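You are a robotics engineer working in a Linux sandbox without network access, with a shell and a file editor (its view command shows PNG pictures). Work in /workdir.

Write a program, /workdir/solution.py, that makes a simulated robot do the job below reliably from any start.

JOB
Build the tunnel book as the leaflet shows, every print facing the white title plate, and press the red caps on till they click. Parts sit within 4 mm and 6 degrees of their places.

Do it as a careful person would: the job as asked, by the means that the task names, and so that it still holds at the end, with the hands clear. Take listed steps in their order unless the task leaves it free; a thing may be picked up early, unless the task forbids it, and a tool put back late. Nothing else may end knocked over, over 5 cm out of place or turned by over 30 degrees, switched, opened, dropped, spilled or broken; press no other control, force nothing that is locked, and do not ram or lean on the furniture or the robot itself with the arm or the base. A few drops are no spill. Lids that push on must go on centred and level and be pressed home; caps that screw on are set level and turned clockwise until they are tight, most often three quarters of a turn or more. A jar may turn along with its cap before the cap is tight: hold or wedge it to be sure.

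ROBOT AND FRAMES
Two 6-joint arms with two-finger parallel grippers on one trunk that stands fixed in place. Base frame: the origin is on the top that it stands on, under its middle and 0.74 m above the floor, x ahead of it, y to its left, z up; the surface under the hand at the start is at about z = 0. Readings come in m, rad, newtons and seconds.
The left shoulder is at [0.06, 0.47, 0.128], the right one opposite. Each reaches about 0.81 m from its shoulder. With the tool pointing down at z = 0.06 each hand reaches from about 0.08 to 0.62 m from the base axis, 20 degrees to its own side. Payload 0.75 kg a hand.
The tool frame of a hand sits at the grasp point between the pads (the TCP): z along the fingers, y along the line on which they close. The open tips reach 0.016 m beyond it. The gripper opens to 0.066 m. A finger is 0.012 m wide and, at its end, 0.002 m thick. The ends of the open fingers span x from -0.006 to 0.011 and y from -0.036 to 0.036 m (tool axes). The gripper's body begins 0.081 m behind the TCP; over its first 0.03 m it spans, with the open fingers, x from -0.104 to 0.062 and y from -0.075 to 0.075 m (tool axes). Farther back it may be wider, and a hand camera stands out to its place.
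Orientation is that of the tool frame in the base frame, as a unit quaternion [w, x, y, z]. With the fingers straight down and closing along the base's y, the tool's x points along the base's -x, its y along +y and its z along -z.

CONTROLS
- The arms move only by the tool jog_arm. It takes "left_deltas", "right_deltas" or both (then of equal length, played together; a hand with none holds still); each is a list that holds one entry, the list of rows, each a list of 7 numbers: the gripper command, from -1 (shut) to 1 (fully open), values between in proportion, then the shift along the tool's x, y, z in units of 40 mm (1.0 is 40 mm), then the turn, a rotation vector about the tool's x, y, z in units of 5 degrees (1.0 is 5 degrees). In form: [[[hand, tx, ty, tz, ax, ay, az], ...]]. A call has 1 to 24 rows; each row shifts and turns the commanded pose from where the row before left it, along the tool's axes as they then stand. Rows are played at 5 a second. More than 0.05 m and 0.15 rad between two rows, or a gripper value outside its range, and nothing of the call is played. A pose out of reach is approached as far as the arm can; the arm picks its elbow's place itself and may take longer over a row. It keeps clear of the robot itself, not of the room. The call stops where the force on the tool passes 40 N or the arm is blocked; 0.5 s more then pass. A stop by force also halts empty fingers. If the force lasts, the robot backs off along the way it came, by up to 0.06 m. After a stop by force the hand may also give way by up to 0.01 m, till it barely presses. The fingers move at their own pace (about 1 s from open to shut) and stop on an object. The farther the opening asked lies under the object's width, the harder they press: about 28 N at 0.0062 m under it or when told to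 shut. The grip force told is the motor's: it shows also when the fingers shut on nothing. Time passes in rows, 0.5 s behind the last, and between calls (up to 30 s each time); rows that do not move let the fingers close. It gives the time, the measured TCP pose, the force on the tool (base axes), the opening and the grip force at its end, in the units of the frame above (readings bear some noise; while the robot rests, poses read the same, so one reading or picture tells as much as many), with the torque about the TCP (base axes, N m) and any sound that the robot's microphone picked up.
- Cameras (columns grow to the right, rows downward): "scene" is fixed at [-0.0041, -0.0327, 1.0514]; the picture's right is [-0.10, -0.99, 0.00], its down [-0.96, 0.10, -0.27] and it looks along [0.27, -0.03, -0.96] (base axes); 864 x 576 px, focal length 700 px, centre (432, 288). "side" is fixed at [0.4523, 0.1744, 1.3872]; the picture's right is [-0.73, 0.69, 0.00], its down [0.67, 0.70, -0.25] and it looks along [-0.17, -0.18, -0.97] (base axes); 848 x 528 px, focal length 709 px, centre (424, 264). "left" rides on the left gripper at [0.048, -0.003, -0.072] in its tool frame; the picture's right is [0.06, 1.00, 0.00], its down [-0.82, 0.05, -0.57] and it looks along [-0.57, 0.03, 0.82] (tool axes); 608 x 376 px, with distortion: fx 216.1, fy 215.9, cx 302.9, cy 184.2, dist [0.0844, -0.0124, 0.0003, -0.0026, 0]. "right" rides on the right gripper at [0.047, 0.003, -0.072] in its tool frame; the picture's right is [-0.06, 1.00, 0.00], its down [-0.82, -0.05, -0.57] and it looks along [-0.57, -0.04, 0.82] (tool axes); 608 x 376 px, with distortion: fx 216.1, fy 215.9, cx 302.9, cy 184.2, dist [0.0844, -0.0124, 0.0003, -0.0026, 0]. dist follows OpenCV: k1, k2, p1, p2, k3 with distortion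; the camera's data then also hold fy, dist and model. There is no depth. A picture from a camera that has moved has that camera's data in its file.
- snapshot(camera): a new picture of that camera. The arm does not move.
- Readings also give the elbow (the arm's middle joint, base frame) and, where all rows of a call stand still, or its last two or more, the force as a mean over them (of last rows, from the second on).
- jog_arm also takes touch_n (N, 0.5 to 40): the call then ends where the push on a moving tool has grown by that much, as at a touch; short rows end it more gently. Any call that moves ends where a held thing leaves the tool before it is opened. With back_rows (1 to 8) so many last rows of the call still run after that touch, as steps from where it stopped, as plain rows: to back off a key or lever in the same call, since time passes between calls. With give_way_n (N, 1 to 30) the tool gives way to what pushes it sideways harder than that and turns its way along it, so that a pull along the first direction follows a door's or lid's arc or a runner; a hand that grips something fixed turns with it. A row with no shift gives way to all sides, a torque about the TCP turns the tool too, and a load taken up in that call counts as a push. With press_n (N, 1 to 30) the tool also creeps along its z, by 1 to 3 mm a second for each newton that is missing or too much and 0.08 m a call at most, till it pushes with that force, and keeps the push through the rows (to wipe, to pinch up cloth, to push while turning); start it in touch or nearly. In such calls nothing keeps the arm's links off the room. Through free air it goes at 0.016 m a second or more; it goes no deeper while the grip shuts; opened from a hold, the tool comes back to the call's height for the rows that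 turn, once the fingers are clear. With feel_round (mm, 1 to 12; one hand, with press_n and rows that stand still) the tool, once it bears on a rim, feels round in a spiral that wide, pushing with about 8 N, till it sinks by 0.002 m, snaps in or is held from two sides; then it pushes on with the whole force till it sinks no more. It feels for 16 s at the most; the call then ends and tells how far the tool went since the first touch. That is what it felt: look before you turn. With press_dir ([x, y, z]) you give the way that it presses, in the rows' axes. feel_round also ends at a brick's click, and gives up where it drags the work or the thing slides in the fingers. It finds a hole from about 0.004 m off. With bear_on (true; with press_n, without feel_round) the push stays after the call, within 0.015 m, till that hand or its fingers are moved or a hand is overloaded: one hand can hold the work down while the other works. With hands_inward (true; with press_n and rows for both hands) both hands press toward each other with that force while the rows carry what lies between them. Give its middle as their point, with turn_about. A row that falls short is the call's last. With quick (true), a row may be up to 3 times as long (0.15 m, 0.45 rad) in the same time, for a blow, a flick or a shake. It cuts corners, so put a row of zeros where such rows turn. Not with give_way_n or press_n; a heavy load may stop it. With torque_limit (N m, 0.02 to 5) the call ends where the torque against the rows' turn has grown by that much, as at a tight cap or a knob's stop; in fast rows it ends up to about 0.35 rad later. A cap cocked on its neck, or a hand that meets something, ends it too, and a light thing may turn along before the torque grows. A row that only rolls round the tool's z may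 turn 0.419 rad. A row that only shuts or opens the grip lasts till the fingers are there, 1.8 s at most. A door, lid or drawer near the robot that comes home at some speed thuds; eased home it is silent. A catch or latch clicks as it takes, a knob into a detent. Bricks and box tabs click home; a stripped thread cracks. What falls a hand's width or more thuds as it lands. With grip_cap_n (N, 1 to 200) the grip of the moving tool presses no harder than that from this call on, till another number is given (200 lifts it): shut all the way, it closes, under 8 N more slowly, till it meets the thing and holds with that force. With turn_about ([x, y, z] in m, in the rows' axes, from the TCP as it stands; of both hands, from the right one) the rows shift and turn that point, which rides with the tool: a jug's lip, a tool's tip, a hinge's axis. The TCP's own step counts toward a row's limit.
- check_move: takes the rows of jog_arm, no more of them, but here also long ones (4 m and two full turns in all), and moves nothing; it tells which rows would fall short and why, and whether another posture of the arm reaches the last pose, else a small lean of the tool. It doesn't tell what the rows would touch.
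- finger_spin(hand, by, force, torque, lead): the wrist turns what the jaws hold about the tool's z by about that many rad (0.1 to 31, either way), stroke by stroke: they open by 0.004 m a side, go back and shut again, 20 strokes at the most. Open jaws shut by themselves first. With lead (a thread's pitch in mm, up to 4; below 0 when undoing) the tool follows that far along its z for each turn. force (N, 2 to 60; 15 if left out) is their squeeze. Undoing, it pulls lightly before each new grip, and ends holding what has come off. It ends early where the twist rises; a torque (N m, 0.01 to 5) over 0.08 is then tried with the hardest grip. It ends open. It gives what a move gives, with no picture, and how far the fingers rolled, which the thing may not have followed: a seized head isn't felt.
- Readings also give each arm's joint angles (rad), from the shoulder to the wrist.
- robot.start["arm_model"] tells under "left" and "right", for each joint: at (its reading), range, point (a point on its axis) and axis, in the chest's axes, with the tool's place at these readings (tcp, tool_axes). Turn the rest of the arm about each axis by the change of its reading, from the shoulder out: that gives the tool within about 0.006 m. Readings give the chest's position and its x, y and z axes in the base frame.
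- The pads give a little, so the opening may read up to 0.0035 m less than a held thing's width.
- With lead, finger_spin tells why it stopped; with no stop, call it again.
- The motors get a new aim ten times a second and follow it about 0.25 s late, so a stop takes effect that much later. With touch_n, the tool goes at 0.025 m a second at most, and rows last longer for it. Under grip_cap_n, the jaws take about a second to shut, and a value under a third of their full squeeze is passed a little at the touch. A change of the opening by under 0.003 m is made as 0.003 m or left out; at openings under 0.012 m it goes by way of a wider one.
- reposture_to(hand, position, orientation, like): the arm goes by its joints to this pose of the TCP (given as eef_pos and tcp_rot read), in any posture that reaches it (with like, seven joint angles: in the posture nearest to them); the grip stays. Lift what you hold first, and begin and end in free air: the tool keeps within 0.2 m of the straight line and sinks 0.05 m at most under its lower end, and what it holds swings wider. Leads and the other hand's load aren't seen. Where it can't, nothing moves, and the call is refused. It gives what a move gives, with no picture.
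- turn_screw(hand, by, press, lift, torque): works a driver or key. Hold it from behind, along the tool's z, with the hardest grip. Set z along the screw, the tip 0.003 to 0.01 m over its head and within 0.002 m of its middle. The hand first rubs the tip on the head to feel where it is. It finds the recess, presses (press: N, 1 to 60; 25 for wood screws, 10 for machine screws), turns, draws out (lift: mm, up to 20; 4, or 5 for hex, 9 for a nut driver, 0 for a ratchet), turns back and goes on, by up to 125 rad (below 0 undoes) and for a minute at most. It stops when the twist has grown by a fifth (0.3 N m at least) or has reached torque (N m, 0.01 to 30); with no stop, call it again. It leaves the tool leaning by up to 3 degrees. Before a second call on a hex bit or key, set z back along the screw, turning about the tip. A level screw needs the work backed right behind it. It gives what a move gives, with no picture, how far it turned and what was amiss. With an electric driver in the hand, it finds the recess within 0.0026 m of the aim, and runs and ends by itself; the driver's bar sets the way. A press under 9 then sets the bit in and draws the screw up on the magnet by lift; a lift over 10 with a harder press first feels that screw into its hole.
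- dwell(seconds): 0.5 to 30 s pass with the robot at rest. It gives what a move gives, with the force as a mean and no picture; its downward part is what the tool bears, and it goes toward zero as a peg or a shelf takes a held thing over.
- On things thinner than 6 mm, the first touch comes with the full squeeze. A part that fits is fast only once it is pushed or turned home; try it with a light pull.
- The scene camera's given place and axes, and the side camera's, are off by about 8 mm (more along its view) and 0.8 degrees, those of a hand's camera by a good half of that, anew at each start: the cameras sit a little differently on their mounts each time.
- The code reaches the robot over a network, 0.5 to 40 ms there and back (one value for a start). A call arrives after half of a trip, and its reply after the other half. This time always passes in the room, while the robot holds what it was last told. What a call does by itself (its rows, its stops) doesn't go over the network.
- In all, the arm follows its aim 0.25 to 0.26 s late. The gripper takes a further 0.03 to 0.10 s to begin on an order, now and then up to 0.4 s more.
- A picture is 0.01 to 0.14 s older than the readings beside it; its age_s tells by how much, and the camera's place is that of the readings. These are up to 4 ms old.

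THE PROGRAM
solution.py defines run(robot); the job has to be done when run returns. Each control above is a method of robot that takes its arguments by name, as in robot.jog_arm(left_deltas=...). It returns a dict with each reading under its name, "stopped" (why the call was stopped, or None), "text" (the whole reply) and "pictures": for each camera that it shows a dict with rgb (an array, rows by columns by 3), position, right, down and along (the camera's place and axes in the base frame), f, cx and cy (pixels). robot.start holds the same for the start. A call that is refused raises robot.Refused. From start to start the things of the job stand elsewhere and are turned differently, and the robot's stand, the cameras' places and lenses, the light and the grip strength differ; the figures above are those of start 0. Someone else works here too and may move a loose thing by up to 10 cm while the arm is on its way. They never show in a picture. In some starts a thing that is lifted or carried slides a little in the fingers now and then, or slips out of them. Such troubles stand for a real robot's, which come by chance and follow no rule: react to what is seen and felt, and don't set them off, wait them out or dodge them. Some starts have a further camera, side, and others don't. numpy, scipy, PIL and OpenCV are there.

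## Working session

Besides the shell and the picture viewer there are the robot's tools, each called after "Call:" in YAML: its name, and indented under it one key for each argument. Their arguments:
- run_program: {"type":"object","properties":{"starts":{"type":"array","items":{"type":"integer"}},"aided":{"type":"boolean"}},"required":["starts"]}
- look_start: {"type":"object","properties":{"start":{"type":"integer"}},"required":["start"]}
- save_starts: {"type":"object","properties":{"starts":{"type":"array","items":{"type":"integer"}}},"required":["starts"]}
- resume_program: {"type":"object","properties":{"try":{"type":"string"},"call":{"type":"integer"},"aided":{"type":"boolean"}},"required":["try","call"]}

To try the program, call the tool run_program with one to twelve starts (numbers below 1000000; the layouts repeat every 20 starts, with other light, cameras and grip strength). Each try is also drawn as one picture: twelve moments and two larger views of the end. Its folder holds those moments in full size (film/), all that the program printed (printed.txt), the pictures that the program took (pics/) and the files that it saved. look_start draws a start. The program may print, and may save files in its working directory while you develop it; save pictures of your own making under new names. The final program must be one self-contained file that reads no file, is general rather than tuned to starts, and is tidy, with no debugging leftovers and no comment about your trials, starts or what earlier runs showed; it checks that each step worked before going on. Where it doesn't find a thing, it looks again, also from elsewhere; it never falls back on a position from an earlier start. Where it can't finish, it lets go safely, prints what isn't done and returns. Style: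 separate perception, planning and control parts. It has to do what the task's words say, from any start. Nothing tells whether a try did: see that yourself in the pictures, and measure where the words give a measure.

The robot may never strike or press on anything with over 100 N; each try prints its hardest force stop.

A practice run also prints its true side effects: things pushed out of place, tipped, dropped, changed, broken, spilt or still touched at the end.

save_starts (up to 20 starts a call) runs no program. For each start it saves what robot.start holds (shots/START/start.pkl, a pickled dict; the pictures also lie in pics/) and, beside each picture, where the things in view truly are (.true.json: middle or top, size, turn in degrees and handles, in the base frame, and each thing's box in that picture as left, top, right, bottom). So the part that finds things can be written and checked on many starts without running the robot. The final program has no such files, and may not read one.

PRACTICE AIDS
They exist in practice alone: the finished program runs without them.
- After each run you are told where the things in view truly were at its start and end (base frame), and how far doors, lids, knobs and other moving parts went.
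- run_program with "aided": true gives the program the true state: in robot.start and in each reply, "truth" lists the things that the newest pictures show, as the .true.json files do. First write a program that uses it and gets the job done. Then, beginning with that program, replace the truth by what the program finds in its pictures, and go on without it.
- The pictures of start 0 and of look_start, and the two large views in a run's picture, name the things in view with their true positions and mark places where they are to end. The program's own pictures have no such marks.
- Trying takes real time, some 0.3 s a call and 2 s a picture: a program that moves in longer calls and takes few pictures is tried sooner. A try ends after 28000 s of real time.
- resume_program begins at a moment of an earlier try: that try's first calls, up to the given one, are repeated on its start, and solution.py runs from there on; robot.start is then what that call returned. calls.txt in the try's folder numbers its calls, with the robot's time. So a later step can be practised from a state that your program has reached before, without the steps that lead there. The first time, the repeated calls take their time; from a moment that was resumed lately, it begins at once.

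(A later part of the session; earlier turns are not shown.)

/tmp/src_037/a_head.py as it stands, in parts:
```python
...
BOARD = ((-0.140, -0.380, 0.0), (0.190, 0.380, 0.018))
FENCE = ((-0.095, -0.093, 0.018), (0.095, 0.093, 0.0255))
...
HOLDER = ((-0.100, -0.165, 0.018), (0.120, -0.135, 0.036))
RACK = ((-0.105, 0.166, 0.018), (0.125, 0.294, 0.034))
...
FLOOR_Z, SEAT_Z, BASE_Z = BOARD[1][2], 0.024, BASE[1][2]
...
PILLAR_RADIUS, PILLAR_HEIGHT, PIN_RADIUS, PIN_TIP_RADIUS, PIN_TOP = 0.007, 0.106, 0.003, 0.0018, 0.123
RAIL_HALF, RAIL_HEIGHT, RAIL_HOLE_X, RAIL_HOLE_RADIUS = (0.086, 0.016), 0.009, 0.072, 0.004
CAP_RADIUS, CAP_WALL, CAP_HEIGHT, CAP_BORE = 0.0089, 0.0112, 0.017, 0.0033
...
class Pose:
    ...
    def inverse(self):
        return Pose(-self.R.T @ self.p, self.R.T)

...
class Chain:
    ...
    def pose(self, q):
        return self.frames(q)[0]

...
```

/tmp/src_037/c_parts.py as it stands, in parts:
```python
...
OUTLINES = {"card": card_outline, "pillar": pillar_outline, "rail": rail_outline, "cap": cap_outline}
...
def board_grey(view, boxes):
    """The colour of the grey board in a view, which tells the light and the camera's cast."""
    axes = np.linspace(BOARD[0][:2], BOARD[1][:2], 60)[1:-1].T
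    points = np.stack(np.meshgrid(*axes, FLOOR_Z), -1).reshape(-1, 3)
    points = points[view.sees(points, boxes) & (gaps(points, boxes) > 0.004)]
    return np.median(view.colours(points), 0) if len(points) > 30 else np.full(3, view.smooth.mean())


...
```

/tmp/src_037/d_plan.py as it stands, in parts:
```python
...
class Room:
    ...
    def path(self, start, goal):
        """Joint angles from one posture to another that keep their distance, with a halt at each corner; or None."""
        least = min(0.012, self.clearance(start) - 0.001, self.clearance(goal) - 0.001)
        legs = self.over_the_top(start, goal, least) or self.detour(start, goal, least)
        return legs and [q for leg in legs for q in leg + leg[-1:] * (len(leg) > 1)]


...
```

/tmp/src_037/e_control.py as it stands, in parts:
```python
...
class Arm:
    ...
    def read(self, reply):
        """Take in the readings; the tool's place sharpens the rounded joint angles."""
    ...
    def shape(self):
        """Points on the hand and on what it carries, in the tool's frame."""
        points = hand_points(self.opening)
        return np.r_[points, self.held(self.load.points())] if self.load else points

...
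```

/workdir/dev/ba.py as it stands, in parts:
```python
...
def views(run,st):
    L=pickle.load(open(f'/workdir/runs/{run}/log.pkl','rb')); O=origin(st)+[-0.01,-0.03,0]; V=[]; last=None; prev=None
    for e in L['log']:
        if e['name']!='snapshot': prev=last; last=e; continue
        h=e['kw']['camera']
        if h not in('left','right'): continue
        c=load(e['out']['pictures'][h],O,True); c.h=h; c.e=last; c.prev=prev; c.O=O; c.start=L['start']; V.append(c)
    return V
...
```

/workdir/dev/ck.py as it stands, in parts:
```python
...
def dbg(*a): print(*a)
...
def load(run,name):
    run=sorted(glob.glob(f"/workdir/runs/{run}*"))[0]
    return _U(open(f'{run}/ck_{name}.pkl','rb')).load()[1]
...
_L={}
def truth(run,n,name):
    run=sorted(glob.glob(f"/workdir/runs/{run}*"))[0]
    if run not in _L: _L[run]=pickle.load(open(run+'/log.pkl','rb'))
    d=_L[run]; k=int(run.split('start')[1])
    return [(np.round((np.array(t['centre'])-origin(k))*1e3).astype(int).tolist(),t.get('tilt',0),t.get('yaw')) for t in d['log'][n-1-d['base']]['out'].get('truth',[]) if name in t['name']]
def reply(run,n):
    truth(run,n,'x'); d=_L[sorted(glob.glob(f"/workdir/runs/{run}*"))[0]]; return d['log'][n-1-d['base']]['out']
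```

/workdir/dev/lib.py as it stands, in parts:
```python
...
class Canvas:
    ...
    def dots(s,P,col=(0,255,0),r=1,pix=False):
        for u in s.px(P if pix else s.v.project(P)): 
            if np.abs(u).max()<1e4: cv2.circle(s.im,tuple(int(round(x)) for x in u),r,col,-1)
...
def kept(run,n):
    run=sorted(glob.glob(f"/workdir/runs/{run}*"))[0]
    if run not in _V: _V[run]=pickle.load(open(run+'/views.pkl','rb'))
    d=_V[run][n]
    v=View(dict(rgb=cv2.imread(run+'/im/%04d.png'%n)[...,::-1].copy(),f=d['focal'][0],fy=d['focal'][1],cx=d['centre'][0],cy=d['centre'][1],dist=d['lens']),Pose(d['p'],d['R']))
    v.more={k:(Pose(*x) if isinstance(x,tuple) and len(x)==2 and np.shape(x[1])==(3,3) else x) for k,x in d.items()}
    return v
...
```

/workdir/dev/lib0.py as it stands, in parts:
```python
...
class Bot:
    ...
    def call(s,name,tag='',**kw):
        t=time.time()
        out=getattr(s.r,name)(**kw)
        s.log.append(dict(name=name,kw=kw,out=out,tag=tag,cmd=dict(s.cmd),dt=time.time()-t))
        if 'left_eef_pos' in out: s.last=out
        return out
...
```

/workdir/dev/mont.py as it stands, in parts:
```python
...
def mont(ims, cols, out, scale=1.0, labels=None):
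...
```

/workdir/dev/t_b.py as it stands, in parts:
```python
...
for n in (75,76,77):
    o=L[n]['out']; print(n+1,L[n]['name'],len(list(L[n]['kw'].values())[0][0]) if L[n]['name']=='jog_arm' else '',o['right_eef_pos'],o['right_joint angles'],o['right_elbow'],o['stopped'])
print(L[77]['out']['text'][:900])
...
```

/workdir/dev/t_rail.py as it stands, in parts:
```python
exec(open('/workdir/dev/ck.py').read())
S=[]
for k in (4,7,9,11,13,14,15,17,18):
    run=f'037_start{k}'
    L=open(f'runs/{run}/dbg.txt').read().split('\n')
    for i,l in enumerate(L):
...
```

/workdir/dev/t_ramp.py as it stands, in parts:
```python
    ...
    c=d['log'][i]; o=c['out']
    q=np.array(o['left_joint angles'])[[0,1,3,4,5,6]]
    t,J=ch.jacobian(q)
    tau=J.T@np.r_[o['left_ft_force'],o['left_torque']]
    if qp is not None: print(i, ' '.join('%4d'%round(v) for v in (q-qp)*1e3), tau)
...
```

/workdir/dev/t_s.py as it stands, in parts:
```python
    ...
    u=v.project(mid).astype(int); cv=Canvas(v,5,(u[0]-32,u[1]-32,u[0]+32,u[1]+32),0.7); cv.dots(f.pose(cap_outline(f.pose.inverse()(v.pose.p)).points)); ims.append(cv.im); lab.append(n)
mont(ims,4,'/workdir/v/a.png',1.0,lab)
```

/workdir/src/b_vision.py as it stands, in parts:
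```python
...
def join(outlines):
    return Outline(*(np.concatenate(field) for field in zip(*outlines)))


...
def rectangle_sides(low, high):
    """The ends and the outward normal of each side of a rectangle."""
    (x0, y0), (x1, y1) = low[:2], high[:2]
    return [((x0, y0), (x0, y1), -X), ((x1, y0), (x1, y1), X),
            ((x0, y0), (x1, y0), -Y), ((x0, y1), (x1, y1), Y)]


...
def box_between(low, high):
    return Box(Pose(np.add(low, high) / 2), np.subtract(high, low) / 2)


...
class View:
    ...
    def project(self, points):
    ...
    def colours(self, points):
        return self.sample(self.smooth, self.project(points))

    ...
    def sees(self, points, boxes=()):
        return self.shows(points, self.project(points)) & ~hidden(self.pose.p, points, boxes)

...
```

```bash
cd /workdir && cat > /tmp/a.py <<'E'
exec(open('/workdir/dev/ck.py').read())
run='037_start7'
last=None
for n in list(range(515,521))+list(range(545,550))+list(range(626,694)):
    r=reply(run,n); h=[l for l in r['text'].split('\n') if 'heard' in l]
    T=[(t[0],t[1]) for t in truth(run,n,'cap') if t[0][1]>0]; P=[t[0] for t in truth(run,n,'pillar') if t[0][1]>0]
    key=str([(t[0][2],t[1]//3) for t in T])+str([p[2] for p in P])
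    if h or key!=last: print(n,T,P,r.get('left_opening'),r.get('left_ft_force'),h)
    last=key
E
python3 /tmp/a.py
```

```text
515 [([72, 67, 167], 12)] [[72, 68, 86], [-72, 68, 86]] 0.044 [9.1, -2.1, 5.0] []
516 [([72, 66, 165], 11)] [[72, 68, 86], [-72, 68, 86]] 0.044 [9.9, -2.6, 5.5] []
517 [([71, 66, 156], 11)] [[72, 68, 86], [-72, 68, 86]] 0.044 [10.1, -2.0, 5.2] []
518 [([72, 68, 150], 0)] [[72, 68, 86], [-72, 68, 86]] 0.044 [9.2, -3.1, 5.5] []
545 [([-72, 68, 162], 1), ([72, 68, 150], 0)] [[72, 68, 86], [-72, 68, 86]] 0.044 [9.3, -2.2, 5.6] []
546 [([-72, 69, 150], 1), ([72, 67, 150], 0)] [[72, 68, 86], [-72, 68, 86]] 0.044 [9.8, -2.8, 5.5] []
630 [([-71, 68, 150], 0), ([72, 67, 149], 0)] [[72, 68, 85], [-72, 68, 86]] 0.0165 [1.8, -1.2, 12.0] []
633 [([-73, 68, 149], 0), ([71, 68, 148], 1)] [[71, 68, 85], [-72, 68, 85]] 0.0165 [-10.6, 12.3, 9.9] ['heard: snap']
634 [([-72, 68, 149], 0), ([71, 68, 149], 1)] [[71, 68, 85], [-72, 68, 85]] 0.0165 [-1.2, 2.2, 1.2] []
635 [([-72, 68, 150], 0), ([72, 68, 149], 0)] [[72, 68, 85], [-72, 68, 86]] 0.0302 [0.8, 0.4, -0.9] ['heard: pop']
636 [([-72, 68, 150], 0), ([72, 68, 150], 0)] [[72, 68, 86], [-72, 68, 86]] 0.0305 [-16.2, 18.4, -9.2] []
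643 [([-72, 68, 149], 0), ([72, 68, 150], 0)] [[72, 68, 86], [-72, 68, 85]] 0.0165 [1.4, -2.3, 9.2] []
648 [([-72, 68, 149], 0), ([72, 69, 149], 0)] [[72, 68, 85], [-72, 68, 85]] 0.0162 [-3.7, 6.7, 21.0] []
650 [([-72, 68, 149], 0), ([72, 69, 150], 0)] [[72, 69, 86], [-72, 68, 85]] 0.0162 [-6.3, 11.3, 26.6] []
656 [([-72, 68, 150], 0), ([72, 68, 150], 0)] [[72, 68, 86], [-72, 68, 86]] 0.0302 [-0.2, -0.3, -8.0] []
665 [([-72, 68, 149], 0), ([72, 68, 150], 0)] [[72, 68, 86], [-72, 68, 85]] 0.0165 [5.9, -9.5, 16.6] []
668 [([-73, 69, 149], 1), ([72, 68, 149], 0)] [[72, 68, 85], [-72, 68, 85]] 0.0165 [-2.2, 3.2, 17.4] []
669 [([-73, 69, 149], 1), ([71, 68, 150], 0)] [[72, 68, 86], [-72, 68, 85]] 0.0162 [-4.0, 7.4, 16.6] []
671 [([-73, 68, 149], 1), ([72, 68, 149], 0)] [[72, 68, 85], [-72, 68, 85]] 0.0162 [-1.5, 1.4, 26.2] []
676 [([-72, 68, 150], 1), ([72, 68, 150], 0)] [[72, 68, 86], [-72, 68, 85]] 0.0162 [7.4, -12.5, 7.0] []
677 [([-73, 68, 149], 0), ([72, 68, 150], 0)] [[72, 68, 86], [-72, 68, 85]] 0.0302 [-1.8, 2.5, -1.7] []
678 [([-72, 68, 150], 0), ([72, 68, 150], 0)] [[72, 68, 86], [-72, 68, 86]] 0.0302 [1.1, -0.3, -7.5] []
685 [([-73, 68, 149], 0), ([72, 68, 150], 0)] [[72, 68, 86], [-72, 68, 85]] 0.0165 [1.1, -3.7, 7.0] []
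689 [([-73, 69, 148], 1), ([71, 69, 150], 0)] [[72, 68, 86], [-72, 68, 85]] 0.0162 [-2.2, 4.0, 17.0] ['heard: snap']
690 [([-73, 69, 149], 1), ([71, 68, 150], 0)] [[72, 68, 86], [-72, 68, 85]] 0.0162 [5.3, -8.2, 4.3] []
691 [([-68, 70, 151], 31), ([72, 68, 150], 0)] [[72, 68, 86], [-72, 68, 85]] 0.0302 [-2.0, 2.8, -1.9] ['heard: pop']
692 [([-68, 70, 151], 31), ([72, 68, 150], 0)] [[72, 68, 86], [-72, 68, 86]] 0.0302 [-0.3, 0.2, -7.1] []
```

```bash
cd /workdir && cat > /tmp/a.py <<'E'
exec(open('/workdir/dev/ck.py').read())
import re
for k in (7,9,11,13,14,15,17,18):
    run=f'037_start{k}'; reply(run,1); d=_L[f'/workdir/runs/{run}']
    L=open(f'runs/{run}/dbg.txt').read().split('\n'); out=[]
    for i,e in enumerate(d['log']):
        m=re.search('heard: (.*)',e['out'].get('text',''))
        if m and 'thud' not in m[1]:
            l=[x for x in L if x.startswith(f'[{i+1} ') and 'push' in x]
            out.append(f"{i+1}:{m[1]}"+(f"@{l[0].split()[3]}N,dz{l[0].split(']')[1].split()[-1]}" if l else ''))
    print(k,' '.join(out))
for n in (632,633,634,635,636,688,689,690,691,692):
    r=reply('037_start7',n); print(n,r['time'],r['left_eef_pos'],r['left_ft_force'],r['left_torque'],r['left_grip_force'],r['left_joint angles'])
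E
python3 /tmp/a.py
```

```text
7 581:snap@12.50N,dz-7.2 616:snap@7.50N,dz-4.9 633:snap@10.00N,dz-4.9 635:pop 689:snap@10.00N,dz-3.9 691:pop
9 569:snap@2.50N,dz-2.3 709:snap@12.50N,dz-7.7 748:snap@10.00N,dz-6.8 785:snap@10.00N,dz-3.7
11 605:snap@22.50N,dz-8.4 606:pop
13 587:snap@7.50N,dz-5.2 618:snap@5.00N,dz-3.1 634:snap@10.00N,dz-6.1 647:snap@7.50N,dz-1.9
14 578:snap@7.50N,dz-2.9 611:snap@10.00N,dz-3.3 666:snap@10.00N,dz-3.3 682:snap@10.00N,dz-2.5
15 576:snap@7.50N,dz-2.8 607:snap@7.50N,dz-1.7 623:snap@7.50N,dz-2.3 636:snap@7.50N,dz-1.9
17 604:snap@7.50N,dz-2.3 681:snap@7.50N,dz-3.6 716:snap@7.50N,dz-2.5 735:snap@7.50N,dz-1.9
18 608:snap@7.50N,dz-1.9
632 901.6 [0.405, 0.0905, 0.1568] [-4.9, 5.4, 12.6] [-0.24, -0.28, 0.0] 24.2 [0.819, 0.595, 0.0, 0.932, 0.035, 1.635, 0.115]
633 902.5 [0.4058, 0.0904, 0.155] [-10.6, 12.3, 9.9] [-0.38, -0.19, 0.02] 23.8 [0.819, 0.604, 0.0, 0.923, 0.035, 1.644, 0.115]
634 903.7 [0.4059, 0.0902, 0.1553] [-1.2, 2.2, 1.2] [-0.24, -0.17, -0.01] 23.9 [0.819, 0.602, 0.0, 0.923, 0.035, 1.642, 0.115]
635 904.6 [0.4059, 0.0902, 0.1555] [0.8, 0.4, -0.9] [-0.15, -0.15, 0.02] 0.1 [0.819, 0.602, 0.0, 0.923, 0.033, 1.642, 0.115]
636 906.1 [0.4064, 0.0894, 0.1964] [-16.2, 18.4, -9.2] [-0.24, -0.32, 0.04] 0.1 [0.819, 0.63, 0.0, 0.737, 0.035, 1.796, 0.12]
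688 956.8 [0.2612, 0.0921, 0.156] [0.0, -0.8, 17.3] [0.14, 0.1, -0.01] 24.2 [1.068, 0.264, 0.0, 1.464, 0.03, 1.435, 0.0]
689 957.8 [0.2606, 0.0924, 0.1543] [-2.2, 4.0, 17.0] [-0.03, -0.13, 0.0] 24.3 [1.068, 0.267, 0.0, 1.464, 0.033, 1.436, 0.0]
690 958.9 [0.2605, 0.0923, 0.1547] [5.3, -8.2, 4.3] [0.1, 0.08, 0.0] 23.6 [1.068, 0.267, 0.0, 1.463, 0.033, 1.438, 0.0]
691 960.2 [0.261, 0.0918, 0.1551] [-2.0, 2.8, -1.9] [-0.39, -0.16, 0.01] 0.0 [1.068, 0.267, 0.0, 1.463, 0.031, 1.435, 0.0]
692 961.8 [0.2598, 0.0915, 0.197] [-0.3, 0.2, -7.1] [-0.35, -0.11, 0.01] 0.1 [1.068, 0.253, 0.0, 1.342, 0.035, 1.571, -0.005]
```

```bash
cd /workdir && grep -E "inspect|shift|TROUBLE|allot rail|before rail|gripped" runs/037_start12/dbg.txt | awk 'NR<=26' | cut -c1-150; echo; grep -E "inspect|shift|TROUBLE|allot|before" runs/037_start16/dbg.txt | sed -n 1,24p | cut -c1-150; echo;  grep -E "inspect|shift|allot cap" runs/037_start18/dbg.txt | sed -n 1,16p | cut -c1-150
```

```text
[53 87s] inspect rail [   2. -274.   18.] -> [   1.3 -271.7   18.3] [-0. -0.  1.] 101 106
[55 90s] inspect rail [  70. -384.    0.] -> [  69.  -381.3   17.6] [ 0.  -0.6  0.8] 96 103
[57 93s] inspect cap [  22. -232.   26.] -> [  23.1 -231.5   18.5] [-0. -0.  1.] 48 48
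[59 97s] inspect cap [ 172. -212.   26.] -> [ 170.7 -211.9   18.4] [ 0. -0.  1.] 48 48
[61 101s] inspect cap [ 136. -142.   26.] -> [ 135.9 -143.    18.7] [-0.  0.  1.] 43 48
[64 108s] inspect cap [-182. -224.    8.] -> [-185.6 -219.3    8.6] [ 0.9 -0.5  0. ] 46 48
[64 108s] allot rail [-100. -100.   85. -100.]
[64 108s] shift right rail [  69.  -381.3   17.6] [-185.    10.     0.5] [0. 0. 1.] 1.00
[68 116s]   before rail 61 63 [ 2.2  0.8 -0.6 -4.3  4.   1.9]
[71 120s]   gripped 9.90
[73 122s] TROUBLE a rail wasn't gripped
[73 122s] allot rail [-100. -100.   85. -100.]
[73 122s] shift right rail [  71.2 -380.5   17. ] [-185.    10.     0.5] [0. 0. 1.] 1.00
[75 124s]   before rail 10 65 [ 7.3  3.5  0.4  0.9 -2.4  0.6]
[75 124s] TROUBLE a rail isn't where it was
[82 138s] inspect rail [  70. -402.    0.] -> [  70.6 -401.4    0.1] [-0.  0.  1.] 90 106
[82 138s] allot rail [-100. -100.   85. -100.]
[82 138s] shift right cap [ 135.9 -143.    18.7] [-185.  -150.     0.5] [0. 0. 1.] 0.55
[91 162s]   gripped 16.50
[106 187s] inspect cap [-185. -150.    9.] -> [-185.8 -151.4    0.5] [0. 0. 1.] 48 48
[106 187s] shift right cap [-185.6 -219.3    8.6] [-219.  -144.     9.4] [-0.7 -0.7  0. ] 1.00
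[112 200s]   gripped 16.70
[124 215s] inspect cap [-225.  -150.     9.4] -> [-218.6 -144.7    8.5] [-0.7 -0.7  0. ] 45 48
[124 215s] shift right cap [-218.6 -144.7    8.5] [-225.  -150.     2.2] [-0.   0.2  1. ] 1.00
[130 227s]   gripped 16.70
[144 251s] inspect cap [-225.3 -148.5   10.6] -> [-226.1 -152.     0.1] [-0.  0.  1.] 48 48

[53 86s] inspect rail [   0. -272.   18.] -> [   0.8 -271.5   18. ] [ 0. -0.  1.] 106 106
[55 88s] inspect rail [   0. -338.   18.] -> [   0.8 -337.9   18.1] [-0. -0.  1.] 96 106
[58 96s] inspect cap [128.  -8.  26.] -> [128.2  -8.   18.1] [0. 0. 1.] 48 48
[61 103s] inspect cap [  40. -212.   26.] -> [  40.5 -211.5   18.2] [ 0. -0.  1.] 48 48
[63 105s] inspect cap [-100. -230.   26.] -> [ -99.3 -229.    18.1] [-0. -0.  1.] 48 48
[65 107s] inspect cap [-138. -236.   26.] -> [-130.2 -237.    27. ] [-1.  0. -0.] 34 48
[65 107s] allot rail [-100. -100.   85.   85.]
[65 107s] shift right rail [   0.8 -271.5   18. ] [-185.    37.7    0.5] [0. 0. 1.] 0.75
[68 113s]   before rail 64 64 [ 0.1  0.4 -0.1 -0.   0.9 -2.3]
[84 139s] inspect rail [-185.    37.7    5. ] -> [-184.6   37.1   -0.2] [ 0. -0.  1.] 97 106
[84 139s] allot rail [-100.   85.   85.   85.]
[84 139s] allot cap [-100.   85.   85. -100. -100.   85.   85. -100. -100.   85.   85. -100. -100.   85.   85. -100.]
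[84 139s] shift left cap [128.2  -8.   18.1] [-185.  -152.3    2.2] [-0.   0.2  1. ] 1.00
[88 154s]   before cap 44 48 [ 0.5  0.   0.2  0.7 -0.6  0.7]
[116 208s] inspect cap [-185.3 -150.8   10.6] -> [-183.7 -150.7    0.4] [-0.  0.  1.] 48 48
[116 208s] allot cap [  85.   85. -100.   85.   85.   85. -100.   85.   85.   85. -100.   85.   85.   85. -100.   85.]
[116 208s] shift right cap [-130.2 -237.    27. ] [-225.  -152.3    2.2] [-0.   0.2  1. ] 1.00
[120 221s]   before cap 8 48 [-2.4  0.9 -0.1 -0.  -0.4  0.5]
[120 221s] TROUBLE a cap isn't where it was
[128 238s] inspect cap [-138. -238.   26.] -> [-130.1 -237.2   26.9] [-1.  0. -0.] 35 48
[128 238s] allot rail [-100.   85.   85.   85.]
[128 238s] allot cap [  85.   85.   85. -100.   85.   85.   85. -100.   85.   85.   85. -100.   85.   85.   85. -100.]
[128 238s] shift right cap [-130.1 -237.2   26.9] [-225.  -152.3    2.2] [-0.   0.2  1. ] 1.00
[132 251s]   before cap 9 48 [-2.1  0.9 -0.8  0.  -0.1 -0. ]

[53 87s] inspect rail [   0. -272.   18.] -> [   0.6 -271.7   18.4] [ 0. -0.  1.] 102 106
[55 90s] inspect rail [  66. -368.   18.] -> [  65.5 -366.6   17.9] [0. 0. 1.] 92 106
[57 95s] inspect cap [-188. -226.    8.] -> [-192.9 -224.5    8.7] [ 1. -0.  0.] 44 48
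[60 102s] inspect cap [ 150. -184.   26.] -> [ 150.4 -184.    18.5] [-0. -0.  1.] 48 48
[62 105s] inspect cap [ 162. -114.   26.] -> [ 161.4 -113.9   18. ] [ 0. -0.  1.] 48 48
[65 113s] inspect cap [-144. -176.    8.] -> [-144.7 -174.1    0.8] [-0.  0.  1.] 48 48
[65 113s] shift right rail [   0.6 -271.7   18.4] [-185.    10.5    0.5] [0. 0. 1.] 1.00
[85 142s] inspect rail [-185.    10.5    5. ] -> [-184.1    7.9   -0.1] [0. 0. 1.] 96 106
[85 142s] allot cap [-100.    85.  -100.  -100.  -100.    85.  -100.  -100.  -100.    85.  -100.  -100.  -100.    85.    72.5 -100. ]
[85 142s] shift right cap [-192.9 -224.5    8.7] [-176.5 -149.5    9.4] [-1.  0.  0.] 1.00
[108 185s] inspect cap [-185.  -149.5    9.4] -> [-178.5 -150.1   10.2] [-1.   0.  -0.2] 46 48
[108 185s] allot cap [  85.  -100.  -100.  -100.    85.  -100.  -100.  -100.    85.  -100.  -100.  -100.    85.    72.5 -100.  -100. ]
[108 185s] shift right cap [-178.5 -150.1   10.2] [-176.5 -149.5    9.4] [-1.  0.  0.] 1.00
[126 212s] inspect cap [-185.  -149.5    9.4] -> [-177.8 -153.9   10.3] [-1.  -0.  -0.2] 48 48
[126 212s] allot cap [  85.  -100.  -100.  -100.    85.  -100.  -100.  -100.    85.  -100.  -100.  -100.    85.    72.5 -100.  -100. ]
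[126 212s] shift right cap [-177.8 -153.9   10.3] [-176.5 -149.5    9.4] [-1.  0.  0.] 1.00
```

```bash
cd /workdir && cat > /tmp/a.py <<'E'
exec(open('/workdir/dev/ck.py').read())
print(truth('037_start16',65,'cap')); print(truth('037_start18',57,'cap')); 
for n in (95,100,104,105,106,108,126): print(n,[t for t in truth('037_start18',n,'cap') if t[0][0]<-160])
for n in (68,69,70,71,72): print(n,truth('037_start12',n,'rail'),reply('037_start12',n).get('right_eef_pos'))
ims=[]
for run,n in (('037_start16',65),('037_start16',120),('037_start18',57),('037_start18',65),('037_start18',108),('037_start12',68)):
    v=kept(run,n); P=v.more['part']; u=v.project(P(Z*0.008)).astype(int); k=v.more['kind']; w=57 if k=='cap' else 152
    u=np.clip(u,(w,w*2//3),(608-w,376-w*2//3))
    c=Canvas(v,228/w,(u[0]-w,u[1]-w*2//3,u[0]+w,u[1]+w*2//3),0.7)
    c.dots(P(OUTLINES[k](P.inverse()(v.pose.p)).points),r=1); ims.append(cv2.resize(c.im,(456,304)))
mont(ims,3,'/workdir/v/a.png',1.0,range(6))
E
python3 /tmp/a.py
```

```text
[([-100, -230, 27], 0, 14.0), ([-140, -237, 9], 0, -143.0), ([40, -212, 27], 0, 90.0), ([128, -8, 27], 0, -82.0)]
[([-145, -175, 9], 0, -148.0), ([-185, -226, 9], 90, -92.0), ([150, -184, 27], 0, 75.0), ([161, -114, 27], 0, -87.0)]
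95 [([-185, -227, 9], 90, -92.0)]
100 [([-186, -151, 52], 88, 89.0)]
104 [([-187, -151, 9], 90, 90.0)]
105 [([-187, -151, 9], 90, 90.0)]
106 [([-187, -151, 9], 90, 90.0)]
108 [([-187, -151, 9], 90, 90.0)]
126 [([-186, -155, 9], 90, 90.0)]
68 [([0, -272, 23], 0, -90.0), ([68, -384, 21], 35, 102.0)] None
69 [([0, -272, 23], 0, -90.0), ([68, -384, 21], 35, 102.0)] [0.4021, -0.3736, 0.0532]
70 [([0, -272, 23], 0, -90.0), ([70, -394, 16], 90, -84.0)] [0.4017, -0.3737, 0.0279]
71 [([0, -272, 23], 0, -90.0), ([69, -392, 16], 122, -90.0)] [0.403, -0.3822, 0.0251]
72 [([0, -272, 23], 0, -90.0), ([69, -397, 13], 143, -90.0)] [0.4023, -0.3744, 0.0262]
```

View /workdir/v/a.png

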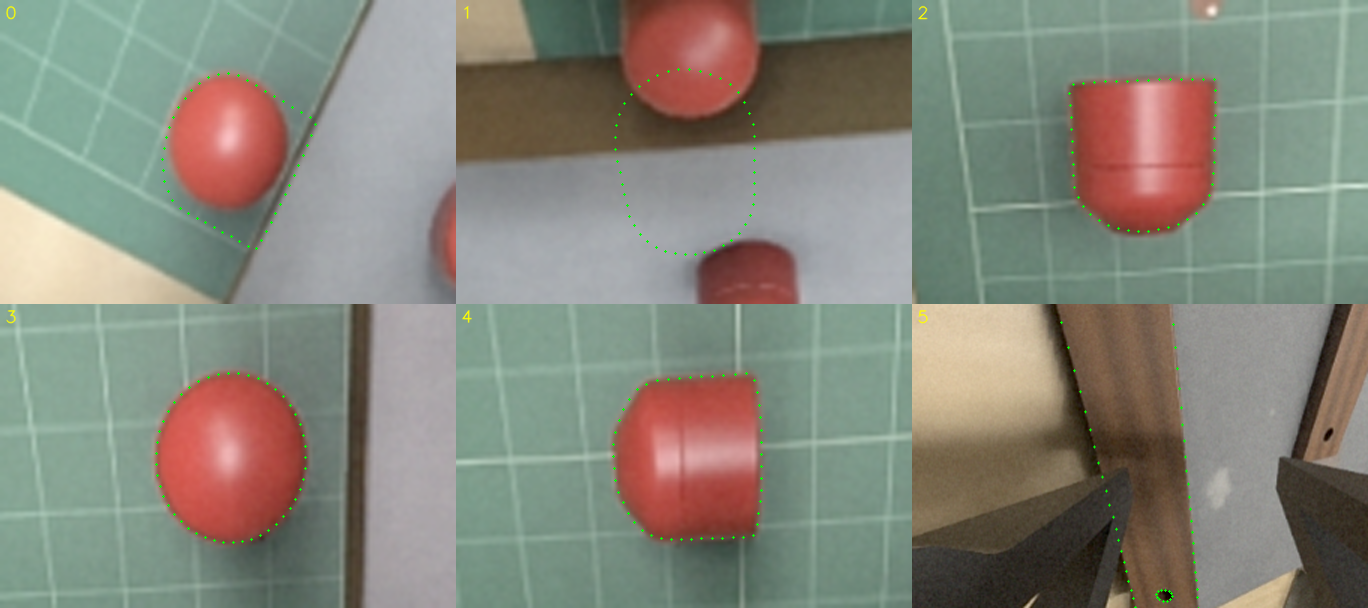

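```bash
cd /workdir && cat > /tmp/a.py <<'E'
exec(open('/workdir/dev/ck.py').read())
ims=[]
for k in (16,12):
    run=f'037_start{k}'
    L=open(f'runs/{run}/dbg.txt').read().split('\n')
    ns=[int(l[1:].split()[0]) for l in L if ' locate ' in l][:26]
    xs=np.arange(0.40,-0.34,-0.002); ys=np.arange(0.64,-0.64,-0.002)
    G=np.stack(np.meshgrid(xs,ys,FLOOR_Z,indexing='ij'),-1)[:,:,0]; P=G.reshape(-1,3); A=[]
    for n in ns:
        v=kept(run,n); v.range[130:]=0; c=v.colours(P); c[~v.sees(P)]=np.nan; A.append(c)
    import warnings; warnings.simplefilter('ignore')
    M=np.nan_to_num(np.nanmedian(A,0)).reshape(G.shape).astype(np.uint8)[...,::-1].copy()
    g=M.astype(float)
    for name,prof,ax in (('x',g[:,(np.abs(ys)>0.1)&(np.abs(ys)<0.13)].mean(1),xs),('y',g[(xs>0.135)&(xs<0.18)].mean(0),ys)):
        d=np.linalg.norm(np.diff(prof,axis=0),axis=1); m=(ax[1:]+ax[:-1])/2
        for lo,hi in ((-0.15,-0.12),(0.17,0.21)) if name=='x' else ((-0.4,-0.36),(0.36,0.4)):
            s=(m>lo)&(m<hi); w=d[s]**4; print(k,name,round((m[s]*w).sum()/w.sum()*1e3,1))
    ims.append(M)
v=kept('037_start12',82); ims.append(cv2.resize(v.rgb[...,::-1],ims[0].shape[1::-1]))
v=kept('037_start10',445); ims.append(cv2.resize(v.rgb[...,::-1],ims[0].shape[1::-1]))
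mont(ims,2,'/workdir/v/a.png',1.0,range(4))
E
python3 /tmp/a.py
```

```text
16 x -129.2
16 x 200.6
16 y nan
16 y nan
12 x -129.1
12 x 200.8
12 y nan
12 y nan
```

View /workdir/v/a.png

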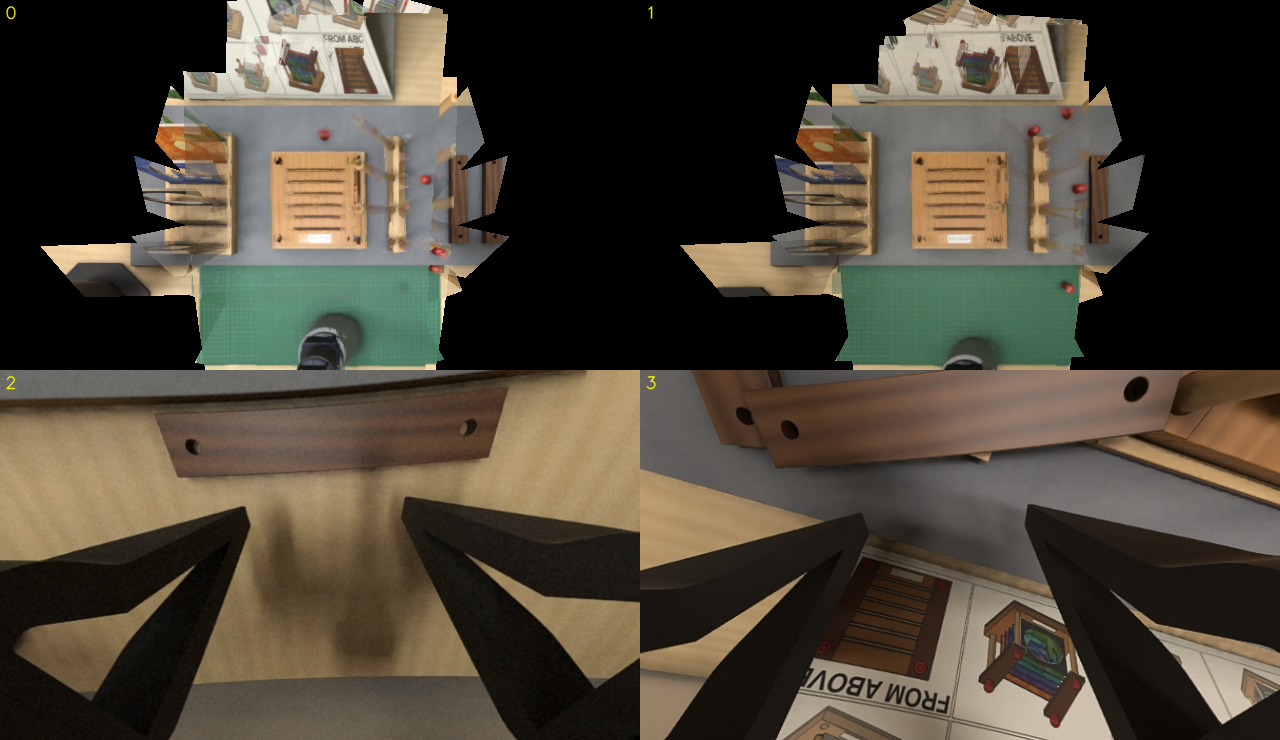

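```bash
cd /workdir && cat > /tmp/a.py <<'E'
exec(open('/workdir/dev/ck.py').read())
import warnings; warnings.simplefilter('ignore')
B=((-0.13,-0.38,0),(0.2,0.38,0.018))
for run in ['030_start0','031_start2','032_start6']+[f'037_start{k}' for k in (4,10,11,15,18)]:
    if not os.path.exists(f'runs/{run}/views.pkl'): continue
    L=open(f'runs/{run}/dbg.txt').read().split('\n')
    ns=[int(l[1:].split()[0]) for l in L if ' locate ' in l or 'inspect rail' in l][:28]
    out=[]
    for a,b,nm in rectangle_sides(*B):
        offs=np.arange(-0.025,0.0251,0.0005); E=[]
        for n in ns:
            try: v=kept(run,n)
            except Exception: continue
            v.range[130:]=0
            for p in np.linspace((*a,FLOOR_Z),(*b,FLOOR_Z),20)[2:-2]:
                P=p+offs[:,None]*nm
                if v.sees(P).all():
                    d=np.linalg.norm(np.diff(v.colours(P),axis=0),axis=1); E.append(offs[d.argmax()]+0.00025)
        E=np.array(E)*1e3
        h=[(np.abs(E-c)<1).sum() for c in E]; out.append((round(float(np.median(E[np.abs(E-E[np.argmax(h)])<1.5])),1),int(max(h)),len(E)) if len(E) else None)
    print(run,out)
E
python3 /tmp/a.py
```

```text
030_start0 [None, None, None, None]
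031_start2 [None, None, None, None]
032_start6 [None, None, None, None]
037_start4 [(-0.7, 58, 80), (24.8, 7, 57), (-21.5, 2, 7), (0.3, 1, 1)]
037_start10 [(-0.7, 47, 74), (1.3, 11, 57), None, (0.3, 1, 1)]
037_start11 [(-0.7, 56, 81), (17.8, 13, 60), (-17.2, 1, 3), (-0.2, 1, 1)]
037_start15 [(-0.7, 44, 78), (6.8, 15, 60), None, (0.3, 1, 1)]
037_start18 [(-0.7, 49, 65), (1.3, 10, 46), (-5.2, 1, 2), (0.3, 1, 1)]
```

```bash
cd /workdir && sed -i 's/^BOARD = .*/BOARD = ((-0.1295, -0.380, 0.0), (0.2005, 0.380, 0.018))/' src/a_head.py && cat > /tmp/a.py <<'E'
exec(open('/workdir/dev/ck.py').read())
ims=[]
for run,n in (('037_start12',82),('037_start18',55),('037_start11',55),('037_start12',59)):
    v=kept(run,n); c=Canvas(v,1,None,0.7)
    for a,b,nm in rectangle_sides(*BOARD): c.dots(np.linspace((*a,FLOOR_Z),(*b,FLOOR_Z),60),r=1)
    ims.append(c.im)
mont(ims,2,'/workdir/v/a.png',1.0,range(4))
E
python3 /tmp/a.py
```

```text
(no output)
```

View /workdir/v/a.png

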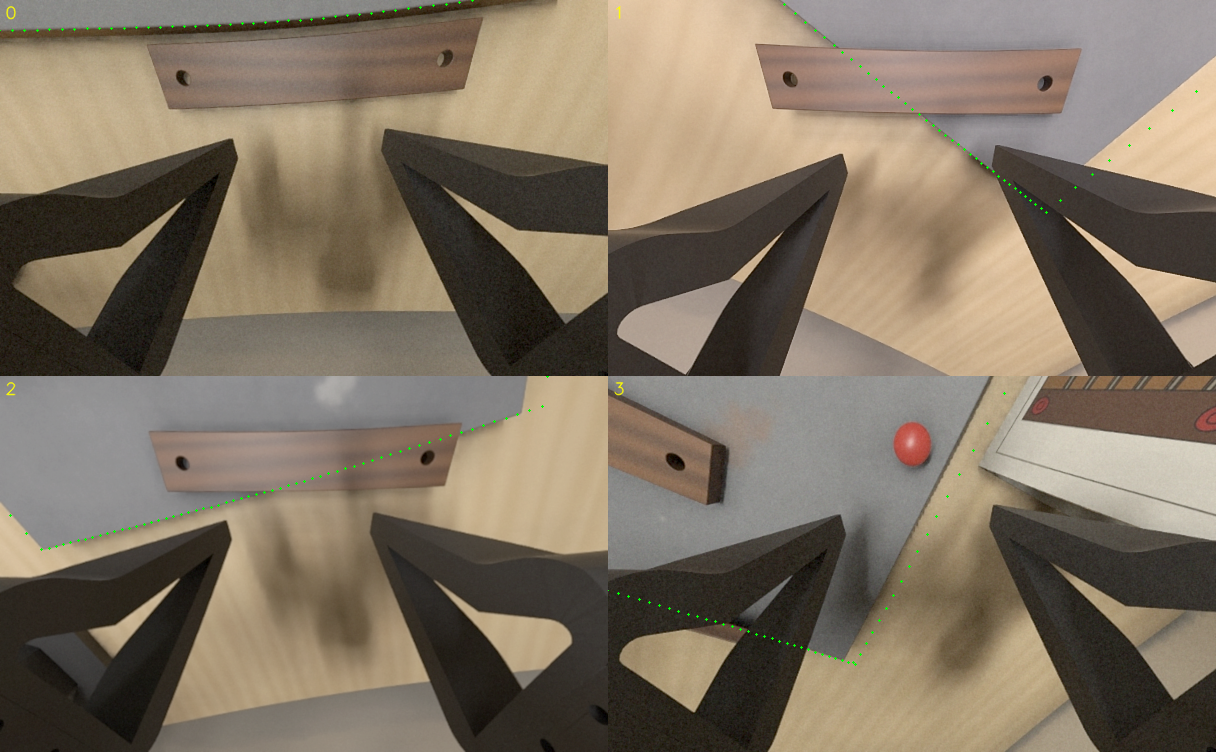

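```bash
cd /workdir && sed -i 's/^BOARD = .*/BOARD = ((-0.130, -0.380, 0.0), (0.190, 0.380, 0.018))/; s/(0.086, 0.016), 0.009, 0.072, 0.004/(0.086, 0.0158), 0.009, 0.072, 0.0037/' src/a_head.py && cat > /tmp/a.py <<'E'
exec(open('/workdir/dev/ck.py').read())
ims=[]
def nth(run,i): return [int(l[1:].split()[0]) for l in open(f'runs/{run}/dbg.txt') if ' locate ' in l][i]
for run,n in (('037_start10',443),('037_start10',454),('037_start4',nth('037_start4',-8)),('037_start7',nth('037_start7',20)),('037_start13',nth('037_start13',20)),('037_start17',nth('037_start17',20))):
    v=kept(run,n); grey=board_grey(v,[box_between(*b) for b in (FENCE,HOLDER,RACK)])
    red, green, blue = np.moveaxis(v.smooth * grey.mean() / grey, -1, 0)
    tint, warmth = np.array([red + blue - 2*green, red - green]) / (red+green+blue+30)
    im=v.rgb[...,::-1].copy()
    im[(tint<=0)&(warmth>0.02)]=(0,220,220); im[(tint>0)&(warmth>0.03)]=(255,80,0); im[tint>0.22]=(0,0,255)
    ims.append(im)
mont(ims,3,'/workdir/v/a.png',0.75,range(6))
E
python3 /tmp/a.py
```

```text
(no output)
```

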